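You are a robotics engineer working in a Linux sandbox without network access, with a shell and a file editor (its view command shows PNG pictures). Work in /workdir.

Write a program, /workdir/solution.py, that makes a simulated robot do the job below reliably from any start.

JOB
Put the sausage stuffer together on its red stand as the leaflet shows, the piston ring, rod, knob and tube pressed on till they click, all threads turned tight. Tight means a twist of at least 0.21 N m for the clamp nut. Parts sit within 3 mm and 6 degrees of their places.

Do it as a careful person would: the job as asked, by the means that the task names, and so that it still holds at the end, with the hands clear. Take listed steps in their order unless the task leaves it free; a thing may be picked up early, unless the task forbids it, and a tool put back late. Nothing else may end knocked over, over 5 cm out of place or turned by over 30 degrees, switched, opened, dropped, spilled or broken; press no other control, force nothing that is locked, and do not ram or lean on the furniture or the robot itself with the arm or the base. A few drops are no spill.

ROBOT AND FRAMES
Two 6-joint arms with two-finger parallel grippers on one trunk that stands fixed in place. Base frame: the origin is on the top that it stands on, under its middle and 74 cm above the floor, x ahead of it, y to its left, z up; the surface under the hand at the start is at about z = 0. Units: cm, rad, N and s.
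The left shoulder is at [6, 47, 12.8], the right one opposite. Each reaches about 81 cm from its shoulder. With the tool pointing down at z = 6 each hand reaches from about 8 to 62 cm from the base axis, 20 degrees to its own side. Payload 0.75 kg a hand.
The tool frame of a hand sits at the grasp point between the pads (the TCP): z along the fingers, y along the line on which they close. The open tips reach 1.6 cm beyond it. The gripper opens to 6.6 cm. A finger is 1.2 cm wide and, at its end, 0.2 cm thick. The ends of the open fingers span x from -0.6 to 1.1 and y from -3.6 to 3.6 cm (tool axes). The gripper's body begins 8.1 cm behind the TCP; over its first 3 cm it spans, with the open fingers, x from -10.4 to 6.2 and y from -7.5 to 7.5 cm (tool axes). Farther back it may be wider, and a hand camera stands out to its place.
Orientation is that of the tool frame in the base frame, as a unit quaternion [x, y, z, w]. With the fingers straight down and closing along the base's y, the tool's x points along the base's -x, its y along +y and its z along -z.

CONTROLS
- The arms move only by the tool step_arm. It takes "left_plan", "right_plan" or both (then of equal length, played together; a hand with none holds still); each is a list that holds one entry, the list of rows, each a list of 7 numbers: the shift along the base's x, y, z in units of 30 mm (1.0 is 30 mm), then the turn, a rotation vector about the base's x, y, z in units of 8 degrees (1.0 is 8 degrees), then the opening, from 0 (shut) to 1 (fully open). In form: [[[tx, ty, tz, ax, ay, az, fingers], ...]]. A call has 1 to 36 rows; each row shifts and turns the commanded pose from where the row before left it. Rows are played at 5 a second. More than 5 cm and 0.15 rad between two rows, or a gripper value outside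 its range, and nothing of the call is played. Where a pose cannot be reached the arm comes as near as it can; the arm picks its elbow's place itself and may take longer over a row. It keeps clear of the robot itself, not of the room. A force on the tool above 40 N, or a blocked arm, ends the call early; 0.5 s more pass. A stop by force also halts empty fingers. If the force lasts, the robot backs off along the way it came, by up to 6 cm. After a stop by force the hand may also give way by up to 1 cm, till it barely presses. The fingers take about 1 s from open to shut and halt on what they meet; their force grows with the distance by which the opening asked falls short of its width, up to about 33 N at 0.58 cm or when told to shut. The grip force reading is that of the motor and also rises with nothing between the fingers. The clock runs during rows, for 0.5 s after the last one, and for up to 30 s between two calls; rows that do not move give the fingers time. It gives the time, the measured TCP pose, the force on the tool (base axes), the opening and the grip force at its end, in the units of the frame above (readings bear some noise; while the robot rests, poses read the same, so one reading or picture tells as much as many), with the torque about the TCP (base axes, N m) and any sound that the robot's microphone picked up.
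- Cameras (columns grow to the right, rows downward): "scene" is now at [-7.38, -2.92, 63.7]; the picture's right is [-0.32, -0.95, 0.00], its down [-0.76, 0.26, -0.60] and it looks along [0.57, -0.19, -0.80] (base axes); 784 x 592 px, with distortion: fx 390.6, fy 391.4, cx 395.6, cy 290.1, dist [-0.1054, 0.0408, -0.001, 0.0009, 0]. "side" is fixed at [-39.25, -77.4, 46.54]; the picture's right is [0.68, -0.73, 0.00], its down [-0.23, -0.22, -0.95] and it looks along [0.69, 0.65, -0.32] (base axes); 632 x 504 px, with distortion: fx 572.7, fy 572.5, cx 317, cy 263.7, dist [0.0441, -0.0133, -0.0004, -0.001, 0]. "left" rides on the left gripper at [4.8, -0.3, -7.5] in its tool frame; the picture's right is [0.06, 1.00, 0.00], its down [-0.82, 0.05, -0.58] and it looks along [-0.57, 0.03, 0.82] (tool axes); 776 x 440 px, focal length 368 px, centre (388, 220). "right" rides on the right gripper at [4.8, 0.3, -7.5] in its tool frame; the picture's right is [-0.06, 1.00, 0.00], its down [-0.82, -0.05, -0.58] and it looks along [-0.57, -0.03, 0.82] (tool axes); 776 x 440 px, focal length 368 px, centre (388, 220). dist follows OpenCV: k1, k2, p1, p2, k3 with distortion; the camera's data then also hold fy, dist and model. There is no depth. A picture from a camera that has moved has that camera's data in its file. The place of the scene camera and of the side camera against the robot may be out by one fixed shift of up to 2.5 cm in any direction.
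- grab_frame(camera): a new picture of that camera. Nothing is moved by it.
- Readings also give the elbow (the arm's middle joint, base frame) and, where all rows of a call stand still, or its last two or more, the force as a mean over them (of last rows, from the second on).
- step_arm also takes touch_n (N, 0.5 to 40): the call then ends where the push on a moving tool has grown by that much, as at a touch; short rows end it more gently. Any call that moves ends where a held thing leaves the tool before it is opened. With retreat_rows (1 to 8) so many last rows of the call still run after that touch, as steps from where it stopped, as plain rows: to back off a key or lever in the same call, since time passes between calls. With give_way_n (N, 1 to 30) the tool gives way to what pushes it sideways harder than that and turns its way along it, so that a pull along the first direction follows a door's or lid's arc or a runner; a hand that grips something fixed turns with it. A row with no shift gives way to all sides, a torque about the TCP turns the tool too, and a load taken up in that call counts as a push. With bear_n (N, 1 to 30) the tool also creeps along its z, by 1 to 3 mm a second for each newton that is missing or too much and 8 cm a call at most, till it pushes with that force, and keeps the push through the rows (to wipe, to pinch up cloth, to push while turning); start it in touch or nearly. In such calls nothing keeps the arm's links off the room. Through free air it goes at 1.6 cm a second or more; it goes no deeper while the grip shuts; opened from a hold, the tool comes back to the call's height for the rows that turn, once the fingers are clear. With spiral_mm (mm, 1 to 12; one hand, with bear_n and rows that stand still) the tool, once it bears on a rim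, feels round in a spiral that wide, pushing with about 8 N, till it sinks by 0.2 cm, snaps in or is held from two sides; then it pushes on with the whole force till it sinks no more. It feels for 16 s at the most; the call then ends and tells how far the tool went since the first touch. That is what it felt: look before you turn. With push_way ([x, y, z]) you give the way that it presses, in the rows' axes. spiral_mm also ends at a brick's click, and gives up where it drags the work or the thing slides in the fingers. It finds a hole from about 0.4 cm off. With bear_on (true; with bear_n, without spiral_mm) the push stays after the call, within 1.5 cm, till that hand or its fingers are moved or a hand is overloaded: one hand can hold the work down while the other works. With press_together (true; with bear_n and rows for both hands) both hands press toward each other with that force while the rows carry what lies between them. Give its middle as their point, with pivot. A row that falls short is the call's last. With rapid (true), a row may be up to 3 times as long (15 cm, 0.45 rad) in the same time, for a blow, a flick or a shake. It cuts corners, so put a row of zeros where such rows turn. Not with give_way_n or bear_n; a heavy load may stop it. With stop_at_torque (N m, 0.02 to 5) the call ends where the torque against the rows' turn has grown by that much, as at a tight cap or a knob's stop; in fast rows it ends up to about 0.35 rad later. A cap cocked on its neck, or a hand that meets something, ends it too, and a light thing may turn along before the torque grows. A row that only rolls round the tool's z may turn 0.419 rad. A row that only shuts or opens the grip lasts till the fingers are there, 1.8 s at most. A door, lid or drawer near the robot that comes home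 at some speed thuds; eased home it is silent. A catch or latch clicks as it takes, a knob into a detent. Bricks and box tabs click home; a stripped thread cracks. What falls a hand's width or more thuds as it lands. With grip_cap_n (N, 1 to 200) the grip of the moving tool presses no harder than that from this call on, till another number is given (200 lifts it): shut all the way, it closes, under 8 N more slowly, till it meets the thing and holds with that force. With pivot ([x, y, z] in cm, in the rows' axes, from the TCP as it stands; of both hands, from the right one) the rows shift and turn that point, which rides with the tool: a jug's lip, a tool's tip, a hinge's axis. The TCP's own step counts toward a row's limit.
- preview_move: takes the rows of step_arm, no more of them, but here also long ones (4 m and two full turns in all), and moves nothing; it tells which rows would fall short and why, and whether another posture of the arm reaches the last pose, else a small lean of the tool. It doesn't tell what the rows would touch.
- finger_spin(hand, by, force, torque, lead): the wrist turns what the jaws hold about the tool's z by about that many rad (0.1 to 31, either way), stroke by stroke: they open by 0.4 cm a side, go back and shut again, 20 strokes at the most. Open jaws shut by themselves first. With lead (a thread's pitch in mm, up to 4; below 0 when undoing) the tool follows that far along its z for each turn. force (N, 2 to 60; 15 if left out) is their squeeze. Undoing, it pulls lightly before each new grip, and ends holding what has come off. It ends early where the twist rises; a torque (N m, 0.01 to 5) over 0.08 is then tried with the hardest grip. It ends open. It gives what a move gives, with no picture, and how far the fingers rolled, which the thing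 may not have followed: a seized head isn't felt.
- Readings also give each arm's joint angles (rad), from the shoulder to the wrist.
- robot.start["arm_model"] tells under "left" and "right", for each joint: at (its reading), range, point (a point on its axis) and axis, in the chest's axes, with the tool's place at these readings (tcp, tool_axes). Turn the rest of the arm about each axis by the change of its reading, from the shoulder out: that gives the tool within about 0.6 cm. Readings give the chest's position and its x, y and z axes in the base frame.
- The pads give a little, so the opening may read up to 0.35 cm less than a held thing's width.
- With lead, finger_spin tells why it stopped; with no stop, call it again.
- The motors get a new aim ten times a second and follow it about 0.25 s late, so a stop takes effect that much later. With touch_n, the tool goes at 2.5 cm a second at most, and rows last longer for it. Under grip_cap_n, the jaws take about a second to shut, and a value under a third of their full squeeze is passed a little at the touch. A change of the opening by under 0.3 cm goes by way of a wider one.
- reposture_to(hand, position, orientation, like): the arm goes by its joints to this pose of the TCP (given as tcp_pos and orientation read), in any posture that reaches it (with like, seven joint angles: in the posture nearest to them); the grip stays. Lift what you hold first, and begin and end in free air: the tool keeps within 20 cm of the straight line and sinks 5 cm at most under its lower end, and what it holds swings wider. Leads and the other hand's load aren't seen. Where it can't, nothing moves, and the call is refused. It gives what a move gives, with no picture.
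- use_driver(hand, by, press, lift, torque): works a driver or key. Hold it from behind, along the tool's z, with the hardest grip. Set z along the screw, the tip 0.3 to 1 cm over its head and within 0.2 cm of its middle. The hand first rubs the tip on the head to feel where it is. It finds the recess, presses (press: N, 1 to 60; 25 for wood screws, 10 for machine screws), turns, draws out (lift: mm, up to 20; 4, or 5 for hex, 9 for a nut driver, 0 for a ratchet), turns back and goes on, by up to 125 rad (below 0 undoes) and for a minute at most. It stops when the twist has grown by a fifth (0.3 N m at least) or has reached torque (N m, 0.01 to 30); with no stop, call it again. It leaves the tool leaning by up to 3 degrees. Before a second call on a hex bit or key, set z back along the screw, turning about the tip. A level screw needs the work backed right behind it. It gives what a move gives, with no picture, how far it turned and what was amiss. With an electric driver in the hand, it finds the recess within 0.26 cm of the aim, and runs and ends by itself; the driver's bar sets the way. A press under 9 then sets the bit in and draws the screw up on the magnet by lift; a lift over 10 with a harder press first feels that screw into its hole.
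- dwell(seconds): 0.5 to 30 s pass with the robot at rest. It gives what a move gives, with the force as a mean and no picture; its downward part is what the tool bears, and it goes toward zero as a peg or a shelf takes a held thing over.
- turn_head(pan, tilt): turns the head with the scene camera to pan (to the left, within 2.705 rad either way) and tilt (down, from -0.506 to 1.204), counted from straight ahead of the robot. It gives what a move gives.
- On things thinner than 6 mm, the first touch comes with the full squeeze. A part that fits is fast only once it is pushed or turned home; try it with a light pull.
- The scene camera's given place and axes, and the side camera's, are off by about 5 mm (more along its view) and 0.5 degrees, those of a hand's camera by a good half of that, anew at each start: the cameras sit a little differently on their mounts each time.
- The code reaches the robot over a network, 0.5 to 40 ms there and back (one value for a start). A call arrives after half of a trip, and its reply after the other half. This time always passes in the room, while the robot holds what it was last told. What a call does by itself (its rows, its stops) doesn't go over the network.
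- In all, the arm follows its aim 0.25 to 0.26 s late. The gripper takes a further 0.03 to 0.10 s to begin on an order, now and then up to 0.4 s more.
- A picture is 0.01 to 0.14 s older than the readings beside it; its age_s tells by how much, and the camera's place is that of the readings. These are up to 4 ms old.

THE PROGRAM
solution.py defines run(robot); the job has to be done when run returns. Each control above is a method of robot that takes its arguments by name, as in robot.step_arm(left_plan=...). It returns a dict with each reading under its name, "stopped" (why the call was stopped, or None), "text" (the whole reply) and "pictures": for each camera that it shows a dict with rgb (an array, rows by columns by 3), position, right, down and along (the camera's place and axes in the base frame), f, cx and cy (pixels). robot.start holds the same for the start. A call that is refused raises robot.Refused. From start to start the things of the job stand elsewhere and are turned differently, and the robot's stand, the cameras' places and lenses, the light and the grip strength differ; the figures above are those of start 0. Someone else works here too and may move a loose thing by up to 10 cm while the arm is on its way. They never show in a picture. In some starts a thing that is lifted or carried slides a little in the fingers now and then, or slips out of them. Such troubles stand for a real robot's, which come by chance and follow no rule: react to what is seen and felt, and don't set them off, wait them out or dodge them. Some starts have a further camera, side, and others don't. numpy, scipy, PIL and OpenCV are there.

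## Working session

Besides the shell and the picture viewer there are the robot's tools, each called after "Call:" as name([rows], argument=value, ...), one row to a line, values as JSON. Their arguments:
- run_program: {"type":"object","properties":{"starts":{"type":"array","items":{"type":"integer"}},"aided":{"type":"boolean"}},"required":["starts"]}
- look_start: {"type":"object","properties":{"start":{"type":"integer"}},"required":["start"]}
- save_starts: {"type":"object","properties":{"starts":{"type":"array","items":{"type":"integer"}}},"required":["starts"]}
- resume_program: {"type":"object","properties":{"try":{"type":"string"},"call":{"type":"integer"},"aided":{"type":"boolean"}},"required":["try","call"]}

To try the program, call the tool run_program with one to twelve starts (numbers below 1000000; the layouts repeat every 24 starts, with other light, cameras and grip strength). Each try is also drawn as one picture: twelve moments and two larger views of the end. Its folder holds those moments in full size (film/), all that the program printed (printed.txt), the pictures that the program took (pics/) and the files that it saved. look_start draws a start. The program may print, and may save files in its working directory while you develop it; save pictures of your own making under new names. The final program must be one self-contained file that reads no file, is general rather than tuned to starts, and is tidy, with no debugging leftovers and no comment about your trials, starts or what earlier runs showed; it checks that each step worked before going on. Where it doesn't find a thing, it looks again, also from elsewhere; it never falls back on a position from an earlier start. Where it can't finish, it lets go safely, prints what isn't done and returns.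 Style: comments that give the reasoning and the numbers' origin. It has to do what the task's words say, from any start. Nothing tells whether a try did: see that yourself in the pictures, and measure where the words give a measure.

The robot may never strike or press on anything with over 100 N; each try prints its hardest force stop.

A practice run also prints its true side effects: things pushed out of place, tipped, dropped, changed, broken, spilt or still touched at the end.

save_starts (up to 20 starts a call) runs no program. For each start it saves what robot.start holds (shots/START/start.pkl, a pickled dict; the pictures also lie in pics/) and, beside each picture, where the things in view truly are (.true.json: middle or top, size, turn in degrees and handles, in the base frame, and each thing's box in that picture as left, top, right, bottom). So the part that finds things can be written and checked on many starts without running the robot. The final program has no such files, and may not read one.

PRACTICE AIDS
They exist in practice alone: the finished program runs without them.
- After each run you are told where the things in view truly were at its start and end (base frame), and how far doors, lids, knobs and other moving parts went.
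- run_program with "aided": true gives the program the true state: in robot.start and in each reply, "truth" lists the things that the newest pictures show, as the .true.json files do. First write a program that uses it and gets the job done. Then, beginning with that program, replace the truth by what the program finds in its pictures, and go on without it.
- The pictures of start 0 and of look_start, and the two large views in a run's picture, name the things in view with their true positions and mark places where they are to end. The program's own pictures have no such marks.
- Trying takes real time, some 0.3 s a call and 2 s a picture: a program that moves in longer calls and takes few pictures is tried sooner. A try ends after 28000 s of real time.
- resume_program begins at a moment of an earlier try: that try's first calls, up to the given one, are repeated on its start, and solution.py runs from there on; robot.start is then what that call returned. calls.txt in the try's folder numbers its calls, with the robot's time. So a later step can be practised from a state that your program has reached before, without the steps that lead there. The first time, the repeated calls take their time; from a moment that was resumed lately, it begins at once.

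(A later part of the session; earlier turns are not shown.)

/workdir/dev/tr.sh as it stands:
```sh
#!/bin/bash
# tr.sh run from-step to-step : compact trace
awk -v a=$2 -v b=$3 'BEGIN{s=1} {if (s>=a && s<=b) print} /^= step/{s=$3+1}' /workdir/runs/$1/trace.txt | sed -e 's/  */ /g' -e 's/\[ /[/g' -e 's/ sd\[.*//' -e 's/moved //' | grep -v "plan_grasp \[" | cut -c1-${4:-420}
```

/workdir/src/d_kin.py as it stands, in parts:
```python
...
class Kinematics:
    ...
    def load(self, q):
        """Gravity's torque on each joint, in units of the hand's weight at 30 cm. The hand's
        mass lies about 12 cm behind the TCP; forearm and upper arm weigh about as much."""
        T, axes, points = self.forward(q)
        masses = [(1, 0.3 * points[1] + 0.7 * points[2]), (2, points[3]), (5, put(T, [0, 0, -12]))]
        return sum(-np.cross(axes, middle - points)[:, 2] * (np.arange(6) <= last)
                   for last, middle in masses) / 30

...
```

```bash
cd /workdir; dev/tr.sh 014_start0 10 12 330| grep -v "fit sight\|^>"; python - <<'E'
import pickle
L=pickle.load(open('/workdir/runs/014_start0/log.pkl','rb'))['log']
for e in L:
    if e['n'] in (185,187): print(e['r']['text'][:1500]); print([k for k in e['r']])
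for e in L:
    if e['n'] in (184,186,188,190,192,194,196): print([t for t in e['r']['truth'] if t['name']=='clamp nut'][0], L[e['n']-1]['r']['right_joint angles'])
E
```

```text
< plan_grasp (60, 10)
 #200 t561.1 step r30 p[35.9, 5.33, 4.92] F[-13.5, -22.6, -1.9] w4.4 g0.0 
 #201 pic truth [('nut', [-0.44, -5.29, 20.1], 0), ('nut', [-0.34, 26.81, 0.8], 0)]
 fit confirm nut share 0.58 mm[0.14 -0.8 -0.89] deg[0.05 0.06 -0. ] at[0.07 26.74 -0.16] axis[0.05 -0.03]
 #202 t561.9 step r1 p[35.9, 5.38, 3.03] F[13.2, 21.8, 0.9] w4.4 g0.0 
 #203 t563.2 step r4 p[36.01, 5.4, 2.89] F[4.5, 8.1, 4.6] w4.4 g0.0 
 #204 t564.5 step r4 p[35.76, 5.44, 2.29] F[7.7, 14.6, 2.5] w4.4 g0.1 
 #205 t565.9 step r4 p[35.89, 5.53, 3.32] F[4.9, 9.5, 4.4] w4.4 g0.1 
 #206 t567.3 step r4 p[35.78, 5.44, 2.57] F[9.0, 15.9, 0.7] w4.4 g0.1 
 #207 t568.6 step r4 p[35.9, 5.43, 3.4] F[7.2, 13.6, 3.0] w4.4 g0.1 
 #208 t570.0 step r4 p[35.8, 5.6, 3.61] F[8.5, 14.7, 2.7] w4.4 g0.0 
 settled 5 [0.15 1.32 3.21]
 #209 t571.1 step r3 p[36.03, 5.63, 2.8] F[4.8, 8.2, 4.2] w4.4 g0.0 
 at grasp [-1.14 -0.53 -5.36]
 #210 t572.2 step r2 p[36.02, 5.63, 2.79] F[0.0, 1.1, 3.4] w2.84 g32.9 
 #211 t573.5 step r4 p[36.17, 5.76, 5.38] F[-1.2, -2.1, -7.5] w2.84 g32.8 
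 #212 pic truth [('nut', [-0.44, -5.29, 20.1], 0), ('nut', [-0.14, 26.91, 3.4], 0)]
 fit measure_held nut share 0.68 mm[0.03 0.04 0.45] deg[0.77 1.77 0.05] at[0.29 26.84 2.48] axis[1.66 -0.73]
 #213 t578.1 step r18 p[35.74, -15.7, 26.93] F[10.7, 11.2, 7.5] w2.83 g32.8 
 #214 pic truth [('nut', [-0.44, -5.29, 20.1], 0), ('nut', [-0.44, 5.51, 25.1], 2)]
 fit measure_held nut share 0.64 mm[-0.51 -0.31 0.42] deg[-0.36 0.74 -0.02] at[0.01 5.29 24.22] axis[0.11 -0.52]
 #215 t579.3 step r3 p[35.64, -15.79, 24.03] F[11.5, 11.3, 5.8] w2.83 g32.9 
 #216 t580.6 step r4 p[35.62, -15.7, 24.31] F[10.9, 12.8, 6.3] w2.83 g32.4 
 #217 t582.0 step r4 p[35.67, -15.79, 24.0] F[10.7, 11.9, 4.5] w2.83 g32.4 
 #218 t583.3 step r4 p[35.88, -15.68, 23.77] F[11.3, 12.8, 6.0] w2.83 g33.0 
 #219 t584.6 step r4 p[35.66, -15.71, 23.86] F[10.5, 11.6, 6.1] w2.83 g33.1 
 #220 t586.0 step r4 p[35.67, -15.53, 23.85] F[10.7, 11.2, 6.8] w2.83 g33.3 
 #221 t587.3 step r4 p[35.57, -15.68, 23.95] F[11.4, 11.9, 5.5] w2.83 g32.9 
 settled 5 [0.75 -1.13 -0.1 ]
 #222 t588.4 step r3 p[35.76, -15.66, 23.15] F[0.8, 2.6, 6.8] w2.83 g33.0 
 height [0.04 -0. 1.68]
 #223 pic truth [('nut', [-0.44, -5.29, 20.1], 0), ('nut', [-0.44, 5.51, 21.3], 3)]
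 fit measure_held nut share 0.65 mm[-0.15 0.01 0.1 ] deg[-0.08 0.21 -0.02] at[0.02 5.32 20.45] axis[-0.01 0.12]
 #224 t610.0 fing r0 {'hand': 'right', 'by': 6.28, 'torque': 0.3, 'lead': 1.25} p[34.57, -15.19, 22.85] F[0.0, 1.5, 2.5] w0.0 g0.6 fingers rolled: 2.618 | strokes: 2 | stopped: the grip shut on nothing
 height [-1.19 0.85 1.49]
 #225 pic truth [('nut', [-0.44, -5.29, 20.1], 0), ('nut', [-0.44, 5.51, 20.3], 0)]
 #226 t612.0 fing r0 {'hand': 'right', 'by': 6.28, 'torque': 0.3, 'lead': 1.25} p[34.59, -15.2, 22.85] F[0.4, 2.7, 3.7] w0.0 g0.7 fingers rolled: 0.0 | strokes: 0 | stopped: the jaws are shut, and hold nothing
 height [-1.17 0.84 1.49]
 #227 pic truth [('nut', [-0.44, -5.29, 20.1], 0), ('nut', [-0.44, 5.51, 20.3], 0)]
 #228 t614.1 fing r0 {'hand': 'right', 'by': 25, 'torque': 0.3, 'lead': 1.25} p[34.6, -15.21, 22.85] F[0.1, 2.1, 2.5] w0.0 g0.2 fingers rolled: 0.0 | strokes: 0 | stopped: the jaws are shut, and hold nothing
 height [-1.15 0.83 1.49]
 #229 pic truth [('nut', [-0.44, -5.29, 20.1], 0), ('nut', [-0.44, 5.51, 20.3], 0)]
 #230 t616.2 fing r0 {'hand': 'right', 'by': 31, 'torque': 0.3, 'lead': 1.25} p[34.61, -15.22, 22.85] F[-1.5, 2.1, 3.2] w0.0 g0.9 fingers rolled: 0.0 | strokes: 0 | stopped: the jaws are shut, and hold nothing
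 height [-1.13 0.84 1.48]
 #231 pic truth [('nut', [-0.44, -5.29, 20.1], 0), ('nut', [-0.44, 5.51, 20.3], 0)]
 #232 t618.2 fing r0 {'hand': 'right', 'by': 31, 'torque': 0.3, 'lead': 1.25} p[34.62, -15.23, 22.85] F[-0.6, 2.9, 2.3] w0.0 g0.5 fingers rolled: 0.0 | strokes: 0 | stopped: the jaws are shut, and hold nothing
 height [-1.12 0.83 1.48]
 #233 pic truth [('nut', [-0.44, -5.29, 20.1], 0), ('nut', [-0.44, 5.51, 20.3], 0)]
 #234 t620.3 fing r0 {'hand': 'right', 'by': 31, 'torque': 0.3, 'lead': 1.25} p[34.61, -15.23, 22.82] F[-1.0, 1.6, 2.8] w0.0 g0.5 fingers rolled: 0.0 | strokes: 0 | stopped: the jaws are shut, and hold nothing
 height [-1.13 0.82 1.47]
 #235 pic truth [('nut', [-0.44, -5.29, 20.1], 0), ('nut', [-0.44, 5.51, 20.3], 0)]
 #236 t621.7 step r2 p[34.83, -15.45, 22.91] F[-3.5, -3.5, -1.9] w3.8 g0.1 
 #237 t623.4 step r6 p[35.01, -15.33, 27.33] F[-5.9, -6.3, -9.5] w3.8 g0.0 
 #238 pic truth [('nut', [-0.44, -5.29, 20.1], 0), ('nut', [-0.44, 5.51, 20.3], 0)]
 fit check nut share 0.83 mm[-0.19 0.89 11.43] deg[-0.1 -0.1 0. ] at[-0.05 5.5 19.94] axis[-0.03 0.13]
= step 10 do_nut done at call 238 cpu21
< plan_grasp (135, 0)
 #239 t632.3 step r36 p[26.39, -16.98, 12.3] F[0.4, 1.7, 5.1] w6.0 g0.1 
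 #240 t633.3 step r2 p[26.32, -17.08, 6.59] F[1.3, 2.0, 5.1] w6.0 g0.0 
 #241 pic truth [('knob', [-9.54, 4.51, 1.7], 0)]
 fit confirm knob share 0.99 mm[0.42 0.93 1.17] deg[0.24 0.1 0. ] at[-9.12 4.56 0.08] axis[0.1 -0.19]
 #242 t634.3 step r2 p[26.63, -16.61, 4.72] F[-3.1, -4.0, 2.7] w6.0 g0.1 
 #243 t635.6 step r4 p[26.39, -16.98, 4.31] F[0.3, 3.0, 5.4] w6.0 g0.0 
 #244 t636.9 step r4 p[26.46, -16.63, 4.69] F[0.5, 1.5, 4.1] w6.0 g0.1 
 #245 t638.2 step r4 p[26.49, -16.42, 4.62] F[-0.9, -0.3, 2.8] w6.0 g0.0 
 #246 t639.6 step r4 p[26.47, -16.28, 5.09] F[1.5, 2.7, 4.6] w6.0 g0.2 
 #247 t640.9 step r4 p[26.72, -16.32, 4.96] F[-0.5, 1.4, 5.1] w6.0 g0.1 
 #248 t642.2 step r4 p[26.69, -16.19, 4.95] F[-0.4, 1.8, 5.8] w6.0 g0.1 
 settled 5 [-1.1 0.51 -0.23]
 #249 t643.4 step r3 p[26.65, -16.38, 3.49] F[1.7, 1.9, 5.8] w6.0 g0.1 
 at grasp [-0.26 1.18 -0.55]
 #250 t645.0 step r2 p[26.62, -16.4, 3.39] F[3.0, 5.5, 13.3] w4.19 g31.9 
 #251 t646.3 step r4 p[26.77, -16.17, 6.29] F[0.3, -0.3, -8.2] w4.19 g33.0 
 #252 pic truth [('knob', [-9.44, 4.71, 4.5], 1)]
 fit measure_held knob share 0.94 mm[-0.45 0.64 -0.16] deg[1.11 0.88 0.05] at[-9.05 4.81 2.96] axis[0.47 -2.11]
 #253 t653.1 step r29 p[36.32, -20.24, 27.58] F[-11.9, -9.1, -9.2] w4.19 g32.5 
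 #254 pic truth [('knob', [-0.14, 0.71, 25.9], 2)]
 fit measure_held knob share 0.84 mm[0.9 -0.02 -0.25] deg[-0.2 -3.37 -0.17] at[0.32 0.57 24.21] axis[-2.7 -0.96]
 #255 t654.1 step r2 p[36.1, -20.65, 25.73] F[10.1, 9.1, 6.6] w4.19 g32.8 
 #256 t655.5 step r4 p[36.15, -20.78, 25.23] F[13.2, 11.6, 7.1] w4.19 g32.9 
 #257 t656.9 step r4 p[36.2, -20.88, 25.44] F[13.7, 11.2, 7.6] w4.19 g32.9 
 #258 t658.2 step r4 p[35.97, -20.81, 25.66] F[12.7, 11.4, 8.0] w4.19 g32.9 
 #259 t659.5 step r4 p[35.95, -20.83, 25.64] F[12.5, 10.7, 7.6] w4.19 g33.2 
 #260 t660.8 step r4 p[36.03, -20.92, 25.6] F[12.5, 10.8, 5.7] w4.19 g32.5 
 settled 5 [-0.16 0.41 0.54]
 #261 t662.1 step r3 p[36.05, -20.97, 24.7] F[14.3, 11.3, 6.6] w4.19 g33.0 
 height [0.08 0.06 0.84]
 #262 t663.0 step r2 p[36.11, -20.97, 24.14] F[3.2, 0.1, 4.7] w4.19 g32.9 heard: snap
 height [0.08 0.13 0.29]
 #263 t663.9 step r2 p[36.16, -20.97, 24.09] F[11.0, 7.5, 20.2] w4.18 g32.5 
 height [0.07 0.2 0.23]
 #264 t665.1 step r3 p[36.07, -20.9, 24.05] F[10.4, 6.4, 26.3] w4.19 g33.3 
 height [-0.03 0.14 0.2 ]
 #265 t666.4 step r4 p[35.93, -20.8, 24.0] F[8.6, 6.4, 28.5] w4.19 g32.7 
 height [-0.18 -0.01 0.13]
 #266 pic truth [('knob', [-0.54, 0.21, 22.4], 0)]
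 fit measure_held knob share 0.79 mm[0.29 -0.26 1.09] deg[-0.4 -1.37 -0.09] at[-0.12 0.02 20.73] axis[-3.01 -1.26]
 #267 t667.6 step r2 p[35.82, -20.81, 22.68] F[2.5, 1.0, 5.0] w5.39 g0.0 
 #268 t669.1 step r5 p[35.75, -20.66, 26.72] F[-11.9, -11.2, -9.2] w5.39 g0.1 
 #269 pic truth [('knob', [-0.64, 0.11, 22.4], 0)]
 fit check knob share 0.73 mm[-0.2 -0.01 1.25] deg[0.1 -0.26 -0. ] at[-0.18 -0.01 20.82] axis[-3.22 -1.36]
= step 11 do_knob done at call 269 cpu22
< plan_grasp (180, 33)
 #270 t673.1 step r16 p[45.71, -34.59, 7.23] F[2.3, -0.1, 5.9] w4.79 g0.1 
 #271 pic truth [('tube', [6.86, -14.69, 1.2], 95)]
 fit confirm tube share 0.60 mm[0.68 0.55 -1.99] deg[0.02 -0.03 1.22] at[11.73 -12.47 1.43] axis[-49.7 -28.04]
 #272 t674.4 step r3 p[46.0, -34.36, 4.28] F[2.6, -1.6, 4.2] w4.79 g0.0 
 #273 t675.8 step r4 p[45.97, -34.38, 3.97] F[1.4, -0.1, 4.2] w4.79 g0.1 
 #274 t677.2 step r4 p[46.36, -34.08, 4.03] F[0.4, -0.9, 3.4] w4.79 g0.2 
 #275 t678.5 step r4 p[46.33, -34.36, 4.38] F[1.0, -1.0, 3.5] w4.79 g0.0 
 #276 t679.9 step r4 p[46.32, -34.25, 4.01] F[2.6, -0.3, 4.4] w4.79 g0.0 
 #277 t681.2 step r4 p[46.34, -34.13, 4.21] F[1.3, 0.5, 4.7] w4.79 g0.1 
 #278 t682.5 step r4 p[46.38, -34.07, 4.34] F[1.9, 0.3, 4.6] w4.79 g0.1 
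 settled 5 [1.51 0.9 1.84]
 #279 t683.9 step r4 p[46.2, -34.53, 2.23] F[-1.8, -1.8, 1.7] w4.79 g0.0 
 at grasp [3.24 4.98 1.73]
 #280 t685.3 step r2 p[46.23, -34.51, 2.24] F[0.8, -1.1, 2.6] w2.96 g33.4 
 #281 t686.6 step r4 p[46.03, -34.2, 4.8] F[-0.3, 1.2, -6.9] w2.96 g33.0 
 #282 pic truth [('tube', [6.76, -14.59, 3.8], 96)]
 fit measure_held tube share 0.45 mm[2.01 -0.06 0.43] deg[-0.63 1.99 -3.72] at[11.87 -12.4 4.1 ] axis[-51.05 -25.79]
 #283 t695.2 step r36 p[23.85, -20.22, 20.52] F[0.1, 0.4, 5.7] w2.96 g32.9 
 #284 t698.2 step r12 p[23.73, -21.3, 2.98] F[-0.3, 3.4, 5.2] w2.96 g33.1 
 #285 pic truth [('tube', [-15.84, -0.49, 2.5], 87)]
 fit measure_held tube share 0.68 mm[-1.19 0.6 1.41] deg[0.15 -2.07 1.09] at[-10.4 -0.03 2.21] axis[-57.03 -4.26]
 #286 t699.4 step r3 p[25.52, -21.11, 2.64] F[-3.1, -9.1, 0.3] w2.96 g32.8 
 #287 t700.7 step r4 p[26.03, -20.83, 2.93] F[-4.2, -8.5, 2.6] w2.96 g33.2 
 #288 t702.0 step r4 p[26.23, -20.9, 3.15] F[-4.4, -8.1, 2.6] w2.96 g33.5 
 #289 t703.4 step r4 p[26.27, -20.92, 3.24] F[-4.1, -9.2, 1.8] w2.96 g33.1 
 #290 t704.7 step r4 p[26.5, -20.95, 3.44] F[-4.0, -8.8, 1.3] w2.96 g33.1 
 #291 t706.0 step r4 p[26.72, -20.88, 3.53] F[-5.5, -8.9, 2.3] w2.96 g33.4 
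 #292 t707.4 step r4 p[26.92, -20.83, 3.67] F[-4.5, -9.7, 1.8] w2.96 g33.2 
 settled 5 [3.21 -0.56 2.19]
 #293 t708.5 step r3 p[27.77, -20.82, 3.66] F[-4.2, -9.1, 2.7] w2.96 g33.1 
 height [0.02 -0.12 0.96]
 #294 t709.4 step r2 p[28.3, -20.88, 3.63] F[-5.8, -9.0, 3.1] w2.96 g33.0 
 height [0.07 -0.04 0.44]
 #295 t710.4 step r2 p[28.78, -20.89, 3.64] F[-6.3, -10.1, 4.1] w2.96 g33.0 
 height [0.08 -0.03 -0.06]
 #296 t711.3 step r2 p[28.9, -20.91, 3.64] F[-15.2, -8.4, 12.4] w2.98 g33.1 heard: snap
 height [0.08 -0. -0.16]
 #297 t712.4 step r3 p[28.92, -20.89, 3.64] F[-24.6, -17.3, 14.7] w2.96 g33.2 
 height [0.09 -0. -0.17]
 #298 pic truth [('tube', [-10.74, 0.11, 3.0], 90)]
 fit measure_held tube share 0.55 mm[-2.25 0.24 1.17] deg[0.03 -2.05 0.12] at[-5.39 0.23 3.07] axis[-57.29 -0.6 ]
 #299 t714.5 step r2 p[28.91, -20.91, 3.64] F[-2.1, -0.2, 0.3] w4.18 g0.0 
 #300 t716.0 step r5 p[26.15, -19.8, 8.15] F[0.8, -1.3, -8.1] w4.18 g0.1 
 #301 pic truth [('tube', [-10.74, 0.11, 3.0], 90)]
 fit check tube share 0.67 mm[0.67 -1.58 0.05] deg[0.01 -0.06 -0.31] at[-5.34 0.23 3.15] axis[-57.28 -0.6 ]
= step 12 do_tube done at call 301 cpu24
t: 328.7
left_tcp_pos: [30.01, 47.09, 34.56]
left_orientation: [0.001, 1.0, 0.0, -0.005]
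left_force: [-0.3, -0.3, -0.1]
left_mean force: [0.09, 0.05, -0.15]
left_ft_torque: [-0.02, 0.01, 0.03]
left_gripper_width: 6.6
left_finger_force: 0.1
left_joint angles: [-0.003, -0.312, 0.0, 1.494, 0.0, 1.97, -0.007]
left_elbow: [2.5, 47.0, 43.2]
right_tcp_pos: [35.92, -26.42, 22.03]
right_orientation: [0.941, 0.336, 0.023, -0.006]
right_force: [4.9, 5.0, 4.7]
right_mean force: [5.35, 4.77, 4.63]
right_ft_torque: [-0.18, 0.11, 0.02]
right_gripper_width: 6.6
right_finger_force: 0.1
right_joint angles: [0.604, -0.019, 0.0, 1.621, -0.002, 1.492, 3.058]
right_elbow: [10.41, -44.02, 42.9]
chest position: [-0.01, -0.03, 12.79]
chest axes: [[1.0, 0.0, 0.0], [0.0, 1.0, 0.0], [0.0, 0.0, 1.0]]
head pan, tilt: [-0.326, 0.93]
fingers rolled: 4.014
strokes: 4
['stopped', 'text', 't', 'left_tcp_pos', 'left_orientation', 'left_force', 'left_mean force', 'left_ft_torque', 'left_gripper_width', 'left_finger_force', 'left_joint angles', 'left_elbow', 'right_tcp_pos', 'right_orientation', 'right_force', 'right_mean force', 'right_ft_torque', 'right_gripper_width', 'right_finger_force', 'right_joint angles', 'right_elbow', 'chest position', 'chest axes', 'head pan, tilt', 'fingers rolled', 'strokes', 'truth']
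t: 360.4
left_tcp_pos: [30.01, 47.09, 34.56]
left_orientation: [0.001, 1.0, 0.0, -0.005]
left_force: [0.0, -0.1, -0.5]
left_ft_torque: [0.0, 0.01, -0.02]
left_gripper_width: 6.6
left_finger_force: 0.1
left_joint angles: [-0.003, -0.312, 0.0, 1.494, 0.0, 1.97, -0.007]
left_elbow: [2.5, 47.0, 43.2]
right_tcp_pos: [35.72, -26.4, 21.9]
right_orientation: [0.911, 0.411, 0.021, -0.01]
right_force: [3.4, 3.3, 1.0]
right_ft_torque: [-0.16, 0.04, 0.07]
right_gripper_width: 2.92
right_finger_force: 12.5
right_joint angles: [0.6, -0.023, 0.0, 1.628, 0.01, 1.489, 2.892]
right_elbow: [10.41, -44.02, 42.9]
chest position: [-0.01, -0.03, 12.79]
chest axes: [[1.0, 0.0, 0.0], [0.0, 1.0, 0.0], [0.0, 0.0, 1.0]]
head pan, tilt: [-0.326, 0.93]
fingers rolled: 0.052
strokes: 3
stopped: the arm has no room for the strokes
['stopped', 'text', 't', 'left_tcp_pos', 'left_orientation', 'left_force', 'left_ft_torque', 'left_gripper_width', 'left_finger_force', 'left_joint angles', 'left_elbow', 'right_tcp_pos', 'right_orientation', 'right_force', 'right_ft_torque', 'right_gripper_width', 'right_finger_force', 'right_joint angles', 'right_elbow', 'chest position', 'chest axes', 'head pan, tilt', 'fingers rolled', 'strokes', 'truth']
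{'name': 'clamp nut', 'centre': [35.9, -26.2, 21.5], 'size': [3.0, 2.9, 1.6], 'yaw': -106.0, 'tilt': 3, 'foot_top_z': [20.6, 22.4]} [0.618, -0.01, 0.0, 1.59, -0.023, 1.531, 0.003]
{'name': 'clamp nut', 'centre': [35.9, -26.2, 20.3], 'size': [3.0, 2.9, 1.6], 'yaw': 26.0, 'tilt': 0, 'foot_top_z': [19.5, 21.1]} [0.604, -0.019, 0.0, 1.621, -0.002, 1.492, 3.058]
{'name': 'clamp nut', 'centre': [35.9, -26.2, 20.3], 'size': [3.0, 2.9, 1.6], 'yaw': 23.0, 'tilt': 0, 'foot_top_z': [19.5, 21.1]} [0.6, -0.023, 0.0, 1.628, 0.01, 1.489, 2.892]
{'name': 'clamp nut', 'centre': [35.9, -26.2, 20.3], 'size': [3.0, 2.9, 1.6], 'yaw': -77.0, 'tilt': 0, 'foot_top_z': [19.5, 21.1]} [0.597, -0.023, 0.0, 1.628, 0.014, 1.491, 2.761]
{'name': 'clamp nut', 'centre': [35.9, -26.2, 20.3], 'size': [3.0, 2.9, 1.6], 'yaw': -122.0, 'tilt': 0, 'foot_top_z': [19.5, 21.1]} [0.593, -0.024, 0.0, 1.63, 0.017, 1.494, 2.587]
{'name': 'clamp nut', 'centre': [35.9, -26.2, 20.3], 'size': [3.0, 2.9, 1.6], 'yaw': -154.0, 'tilt': 0, 'foot_top_z': [19.5, 21.1]} [0.586, -0.026, 0.0, 1.628, 0.031, 1.497, 2.843]
{'name': 'clamp nut', 'centre': [35.9, -26.2, 20.1], 'size': [3.0, 2.9, 1.6], 'yaw': 52.0, 'tilt': 0, 'foot_top_z': [19.3, 20.9]} [0.583, -0.014, 0.0, 1.62, 0.04, 1.496, 2.892]
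```

```bash
cd /workdir; dev/tr.sh 014_start3 1 5 300| grep -v "fit sight\|^>" | tail -n +11 | head -60; echo; dev/tr.sh 014_start9 4 5 300| grep -v "fit sight\|^>"
```

```text
 fit survey stand share 0.87 mm[-0.24 0.34 -7.43] deg[-0.23 0.44 0.25] at[-0.21 -0.84 -0.74] axis[0.44 0.23]
stand [35.6 -21.09] -0.1997325465958187 cal [6.89 -3.67 -1.6 -36.49 19.59 -52.59 0. 1.75 1.2 18.61 17.5 0.02] foot 52.2 clutter 469
{'barrel': [16.2, -0.6, 0.1], 'yoke': [22.1, -13.2, -0.1], 'tube': [44.4, -34.7, 1.6], 'seal': [21.3, -44.7, 1.6], 'ring': [30.0, -48.1, 1.5], 'rod': [37.1, -50.7, 0.7], 'piston': [25.1, 4.8, -0.0], 'knob': [19.2, -26.0, -0.0], 'bush': [46.2, -21.9, -0.1], 'nut 1': [34.9, -5.5, -0.1], 'nut 2': [37.5
= step 1 survey done at call 20 cpu10
< plan_grasp (15, 0)
 #21 t37.6 step r15 p[21.71, -44.24, 6.46] F[-0.1, 1.7, 5.7] w6.61 g0.0 
 #22 pic truth [('seal', [-13.81, -23.41, 2.0], 0)]
 fit confirm seal share 0.85 mm[0.72 1.02 1.36] deg[0.21 -0.75 0. ] at[-14.18 -23.57 1.76] axis[-0.76 -0.16]
 #23 t38.6 step r2 p[21.68, -43.97, 4.59] F[-2.5, -1.0, 7.0] w6.61 g0.1 
 #24 t39.9 step r4 p[21.77, -43.91, 4.55] F[-1.1, -0.9, 6.9] w6.61 g0.1 
 #25 t41.3 step r4 p[22.0, -43.98, 4.39] F[-0.8, -1.5, 7.5] w6.61 g0.1 
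 settled 2 [-0.96 -0.45 -0.28]
 #26 t42.2 step r2 p[21.92, -44.04, 3.45] F[-1.2, 0.8, 7.0] w6.61 g0.1 
 at grasp [-0.15 0.14 0.53]
 #27 t43.3 step r2 p[21.89, -44.07, 3.36] F[-3.8, 0.0, 9.0] w5.74 g32.5 
 #28 t44.6 step r4 p[22.06, -43.99, 5.98] F[2.6, -1.0, -9.0] w5.74 g32.7 
 #29 pic truth [('seal', [-13.61, -23.31, 4.5], 0)]
 fit measure_held seal share 0.70 mm[0.22 0.19 -0.9 ] deg[0.02 -1.32 -0.06] at[-13.97 -23.53 4.26] axis[-2.24 -0.54]
 #30 t48.8 step r31 p[31.41, -36.28, 21.17] F[9.6, 4.4, 4.2] w0.17 g0.0 heard: thud | stopped in row 15 (right hand): the held thing left the tool; the commanded pose is now the measured one
 #31 pic truth [('seal', [-7.71, -7.81, 0.3], 180)]
 fit measure_held seal share 0.10 mm[0.15 -0.44 -0.97] deg[0.11 -0.11 0.12] at[-4.55 -16.05 19.38] axis[-0.09 0.03]
 #32 t51.6 step r14 p[34.26, -27.78, 13.44] F[-10.5, -7.8, 5.7] w0.0 g26.0 stops so far: 1, the hardest at 62 N | stopped in row 11 (right hand): the force on the tool passed its limit at 62 N (the readings are from after the stop); the commanded pose is now the measured one
 #33 t52.5 step r5 p[34.18, -27.74, 13.43] F[-0.1, 0.2, 1.0] w0.0 g25.7 stops so far: 2, the hardest at 62 N | stopped in row 2 (right hand): the force on the tool passed its limit at 46 N (the readings are from after the stop); the commanded pose is now the measured one
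 #34 t53.4 step r5 p[34.14, -27.82, 13.46] F[0.2, 0.0, 0.2] w0.0 g26.0 stops so far: 3, the hardest at 62 N | stopped in row 2 (right hand): the force on the tool passed its limit at 46 N (the readings are from after the stop); the commanded pose is now the measured one
 #35 t54.3 step r5 p[34.12, -27.87, 13.46] F[-0.6, -1.1, -1.6] w0.0 g26.3 stops so far: 4, the hardest at 62 N | stopped in row 2 (right hand): the force on the tool passed its limit at 45 N (the readings are from after the stop); the commanded pose is now the measured one
 #36 t55.2 step r5 p[34.12, -27.99, 13.45] F[-1.1, 0.5, 1.9] w0.0 g25.9 stops so far: 5, the hardest at 62 N | stopped in row 2 (right hand): the force on the tool passed its limit at 47 N (the readings are from after the stop); the commanded pose is now the measured one
 #37 t56.1 step r5 p[34.1, -28.03, 13.45] F[-2.3, -2.2, -1.2] w0.0 g26.0 stops so far: 6, the hardest at 62 N | stopped in row 2 (right hand): the force on the tool passed its limit at 49 N (the readings are from after the stop); the commanded pose is now the measured one
 #38 t57.0 step r5 p[34.07, -28.06, 13.49] F[-0.5, -0.5, -1.3] w0.0 g26.4 stops so far: 7, the hardest at 62 N | stopped in row 2 (right hand): the force on the tool passed its limit at 45 N (the readings are from after the stop); the commanded pose is now the measured one
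 settled 5 [17.01 79.35 -48.61]
 #39 t58.4 step r25 p[34.05, -28.06, 13.49] F[-3.5, -2.5, -3.3] w0.0 g25.9 stops so far: 8, the hardest at 62 N | stopped in row 5 (right hand): the force on the tool passed its limit at 40 N (the readings are from after the stop); the commanded pose is now the measured one
 height [-6.86 -4.43 7.12]
 #40 t60.1 step r2 p[34.05, -28.03, 13.48] F[1.8, 1.3, 1.9] w6.61 g0.1 stops so far: 8, the hardest at 62 N
 #41 t61.6 step r5 p[34.32, -27.85, 17.37] F[2.3, 1.5, -7.0] w6.61 g0.0 stops so far: 8, the hardest at 62 N
 #42 pic truth [('seal', [-7.71, -7.81, 0.3], 180)]
 fit check seal share 0.39 mm[-0.96 -2.16 -0.33] deg[-0.04 0.02 0. ] at[-0.14 -0.23 4.64] axis[0.12 -0.03]
= step 2 do_seal done at call 42 cpu11
< plan_grasp (75, 0)
 #43 t66.3 step r19 p[25.21, 5.57, 7.92] F[-7.5, -20.0, -1.2] w4.2 g0.1 stops so far: 8, the hardest at 62 N
 #44 pic truth [('piston', [-10.11, 25.99, 1.7], 0)]
 fit confirm piston share 0.92 mm[0.88 -1.9 -1.92] deg[0.17 -0.19 -0. ] at[-10.48 25.71 -0.21] axis[-0.2 -0.23]
 #45 t67.3 step r2 p[25.16, 5.41, 5.65] F[1.6, 3.1, 4.0] w4.2 g0.1 stops so far: 8, the hardest at 62 N
 settled 0 [-0.56 0.44 -1.41]
 #46 t68.7 step r4 p[25.17, 5.52, 3.86] F[1.7, 2.4, 5.0] w4.2 g0.0 stops so far: 8, the hardest at 62 N
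 at grasp [-0.56 -0.46 -1.61]
 #47 t70.0 step r2 p[25.11, 5.5, 3.7] F[-2.0, -5.1, 5.0] w2.06 g32.7 stops so far: 8, the hardest at 62 N
 #48 t71.3 step r4 p[25.1, 5.47, 5.35] F[-0.2, -2.0, -7.0] w2.06 g33.4 stops so far: 8, the hardest at 62 N
 #49 pic truth [('piston', [-10.21, 25.99, 3.3], 1)]
 fit measure_held piston share 0.79 mm[-0.04 0.14 0.01] deg[-0.01 -0.23 -0.05] at[-10.51 25.65 1.46] axis[-0.2 0.51]
 #50 t79.0 step r34 p[36.05, -20.16, 13.23] F[0.9, 0.7, 4.5] w2.06 g32.7 stops so far: 8, the hardest at 62 N
 #51 pic truth [('piston', [0.59, 0.29, 11.1], 0)]
 fit measure_held piston share 0.82 mm[-0.07 -0.02 -0.17] deg[0.02 0.46 0.04] at[0.2 0.1 9.46] axis[0.43 -0.39]
 #52 t80.2 step r3 p[35.85, -20.29, 9.54] F[0.8, -0.2, 4.2] w2.06 g33.1 stops so far: 8, the hardest at 62 N
 settled 0 [-0.29 0.19 -0.78]
 #53 t81.3 step r3 p[35.8, -20.23, 8.8] F[1.4, 1.0, 5.0] w2.06 g33.1 stops so far: 8, the hardest at 62 N
 height [-0.05 0.05 -0.08]
 #54 t82.5 step r2 p[35.74, -20.21, 8.75] F[0.8, 1.4, 4.5] w3.39 g0.1 stops so far: 8, the hardest at 62 N
 #55 t84.0 step r5 p[35.91, -20.14, 13.03] F[1.0, 2.3, -7.8] w3.39 g0.2 stops so far: 8, the hardest at 62 N
 #56 pic truth [('piston', [0.29, 0.29, 6.3], 0)]
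 fit check piston share 0.93 mm[-0.82 0.56 -4.55] deg[0.27 -0.24 0. ] at[-0.09 -0. 4.7 ] axis[-0.19 -0.15]
= step 3 do_piston done at call 56 cpu12

< plan_grasp (45, 0)
 #58 t92.7 step r20 p[19.2, -33.89, 6.88] F[1.4, 0.3, 5.3] w6.56 g0.1 
 #59 pic truth [('ring', [-11.7, -17.95, 2.1], 0)]
 fit confirm ring share 0.74 mm[1.9 0.72 1.98] deg[0.01 -0.09 0. ] at[-11.26 -18.13 1.79] axis[-0.1 -0. ]
 #60 t93.7 step r2 p[19.27, -33.81, 4.69] F[0.5, 2.2, 6.5] w6.56 g0.0 
 settled 0 [0.66 0.57 -1.58]
 #61 t94.6 step r2 p[19.31, -33.84, 3.52] F[2.0, 0.3, 5.9] w6.56 g0.1 
 at grasp [0.58 0.41 0.14]
 #62 t95.9 step r2 p[19.23, -33.86, 3.38] F[0.4, 0.4, 3.4] w5.0 g24.9 
 #63 t97.3 step r4 p[19.48, -33.55, 6.45] F[-1.5, 1.1, -9.0] w5.0 g24.6 
 #64 pic truth [('ring', [-11.5, -17.75, 5.1], 1)]
 fit measure_held ring share 0.67 mm[-1.01 -0.52 0.83] deg[-0.4 0.32 -0.07] at[-11.08 -17.89 4.91] axis[-0.88 -0.5 ]
 #65 t104.2 step r29 p[30.67, -15.51, 10.74] F[2.5, 2.8, 5.5] w5.0 g24.8 
 #66 pic truth [('ring', [-0.6, 0.65, 9.5], 1)]
 fit measure_held ring share 0.71 mm[0.01 0.05 -0.07] deg[0.42 0.02 -0.01] at[-0.25 0.45 9.19] axis[0.62 -0.12]
 #67 t105.2 step r2 p[30.87, -15.71, 8.45] F[2.0, 3.5, 10.7] w5.0 g24.7 
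 #68 t106.6 step r4 p[30.84, -15.84, 8.6] F[1.0, 2.7, 4.7] w5.0 g24.8 
 #69 t107.9 step r4 p[31.04, -16.07, 8.65] F[1.8, 2.8, 5.6] w5.0 g25.0 
 #70 t109.2 step r4 p[30.99, -15.96, 8.65] F[1.8, 3.4, 5.6] w5.0 g25.0 
 settled 3 [0.03 -0.52 0.58]
 #71 t110.3 step r3 p[31.01, -16.04, 7.83] F[1.7, 3.7, 5.6] w5.0 g24.8 
 height [-0.01 -0.01 0.3 ]
 #72 t111.2 step r2 p[31.0, -16.05, 7.62] F[2.7, 3.1, 17.9] w5.0 g25.1 
 height [-0.01 -0.02 0.09]
 #73 t112.3 step r2 p[31.03, -16.02, 7.41] F[1.0, 0.2, 9.7] w5.56 g0.1 
 #74 t114.0 step r5 p[31.02, -15.92, 11.06] F[-0.4, -1.4, -8.0] w5.6 g0.1 
 #75 pic truth [('ring', [-0.3, 0.15, 6.5], 0)]
 fit check ring share 0.79 mm[-0.65 -0.41 1.71] deg[0.09 0.14 -0. ] at[0.04 -0.06 6.23] axis[0.14 0.05]
 fit check piston share 0.79 mm[-0.78 0.09 -0.48] deg[0.08 -0.11 -0. ] at[0.03 -0.01 5.18] axis[-0.69 -0.55]
= step 4 do_ring done at call 75 cpu13
< plan_grasp (30, 0)
 #76 t118.0 step r16 p[27.01, -33.83, 18.56] F[0.6, 0.9, 5.3] w3.6 g0.0 
 #77 pic truth [('rod', [-4.5, -17.85, 8.3], 0)]
 fit confirm rod share 0.75 mm[0.38 5.31 -1.39] deg[0.58 -0.74 -0. ] at[-3.93 -17.89 0.76] axis[-0.73 -0.6 ]
 #78 t119.2 step r3 p[26.56, -33.51, 14.98] F[2.5, 0.3, 5.6] w3.6 g0.2 
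 settled 0 [0.71 0.4 -1.26]
 #79 t120.5 step r4 p[26.59, -33.47, 12.79] F[1.2, 0.2, 5.5] w3.6 g0.1 
 at grasp [0.37 -0.37 0.67]
 #80 t121.9 step r2 p[26.64, -33.41, 12.69] F[3.3, 1.8, 10.0] w1.08 g25.3 
 #81 t123.9 step r7 p[26.73, -33.28, 17.88] F[0.2, 0.2, -7.9] w1.08 g25.2 
 #82 pic truth [('rod', [-4.4, -17.65, 13.5], 1)]
 fit measure_held rod share 0.72 mm[-1.32 -1.23 -0.43] deg[-0.92 0.79 -0.05] at[-3.87 -17.79 5.89] axis[-0.61 -0.06]
 #83 t127.4 step r12 p[30.68, -15.85, 22.54] F[-9.0, -9.8, -8.3] w1.08 g24.7 
 #84 pic truth [('rod', [-0.5, 0.25, 18.2], 0)]
 fit measure_held rod share 0.65 mm[-1.8 -2.2 0.19] deg[-0.87 0.62 0. ] at[-0.35 -0.14 10.56] axis[0.54 0.9 ]
 #85 t128.4 step r2 p[30.86, -15.84, 20.45] F[9.5, 10.8, 4.7] w1.08 g25.0 
 #86 t129.7 step r4 p[30.98, -15.77, 20.69] F[1.2, 1.9, 5.4] w1.08 g25.5 
 #87 t131.0 step r4 p[30.84, -15.92, 20.85] F[2.4, 2.7, 6.2] w1.08 g25.6 
 #88 t132.3 step r4 p[30.87, -15.99, 20.76] F[-0.1, 0.9, 2.8] w1.08 g25.2 
 #89 t133.6 step r4 p[30.89, -15.78, 20.88] F[2.5, 2.8, 6.6] w1.08 g25.1 
 #90 t134.9 step r4 p[30.85, -15.76, 20.84] F[-0.6, -0.5, 2.7] w1.08 g24.5 
 #91 t136.3 step r4 p[30.91, -15.78, 20.81] F[1.2, 2.3, 5.7] w1.08 g24.7 
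 settled 5 [0.48 -1.04 0.02]
 #92 t137.4 step r3 p[31.04, -15.74, 20.29] F[7.6, 8.4, 19.0] w1.08 g25.3 
 height [0.28 0.12 1.45]
 #93 t145.0 step r2 {'bear_n': 8, 'spiral_mm': 4, 'push_way': [-0.07621058279453477, 0.01775176286042066, -0.9969337099253217]} p[31.07, -16.19, 19.48] F[-1.1, -1.2, 2.5] w1.08 g25.1 the right tool went since the first touch: [0.04, -0.47, -0.81] | stopped in row 2 (right hand): it sank and bears ag
 height [0.13 -0.24 0.64]
< spiral 0.6407978896749214
 #94 t146.3 step r4 p[30.97, -15.81, 19.45] F[1.5, 1.8, 14.3] w1.08 g24.8 
 height [0.38 0.09 0.64]
 #95 t147.4 step r2 p[30.97, -15.73, 18.83] F[2.2, 1.9, 5.6] w2.98 g0.0 
 #96 t148.9 step r5 p[30.96, -15.64, 23.31] F[-1.2, -0.8, -8.5] w2.98 g0.1 
 #97 pic truth [('rod', [-5.5, -8.35, 3.8], 117)]
 fit check rod share 0.22 mm[-0.93 -0.84 0.54] deg[-0.13 -0.36 -0. ] at[-0.13 -0.05 6.95] axis[-0.35 0.16]
 fit check piston share 0.87 mm[-0.33 -0.02 1.69] deg[-0.13 0.29 0. ] at[-0.07 0.03 5.28] axis[-0.39 -0.52]
= step 5 do_rod done at call 97 cpu14
```

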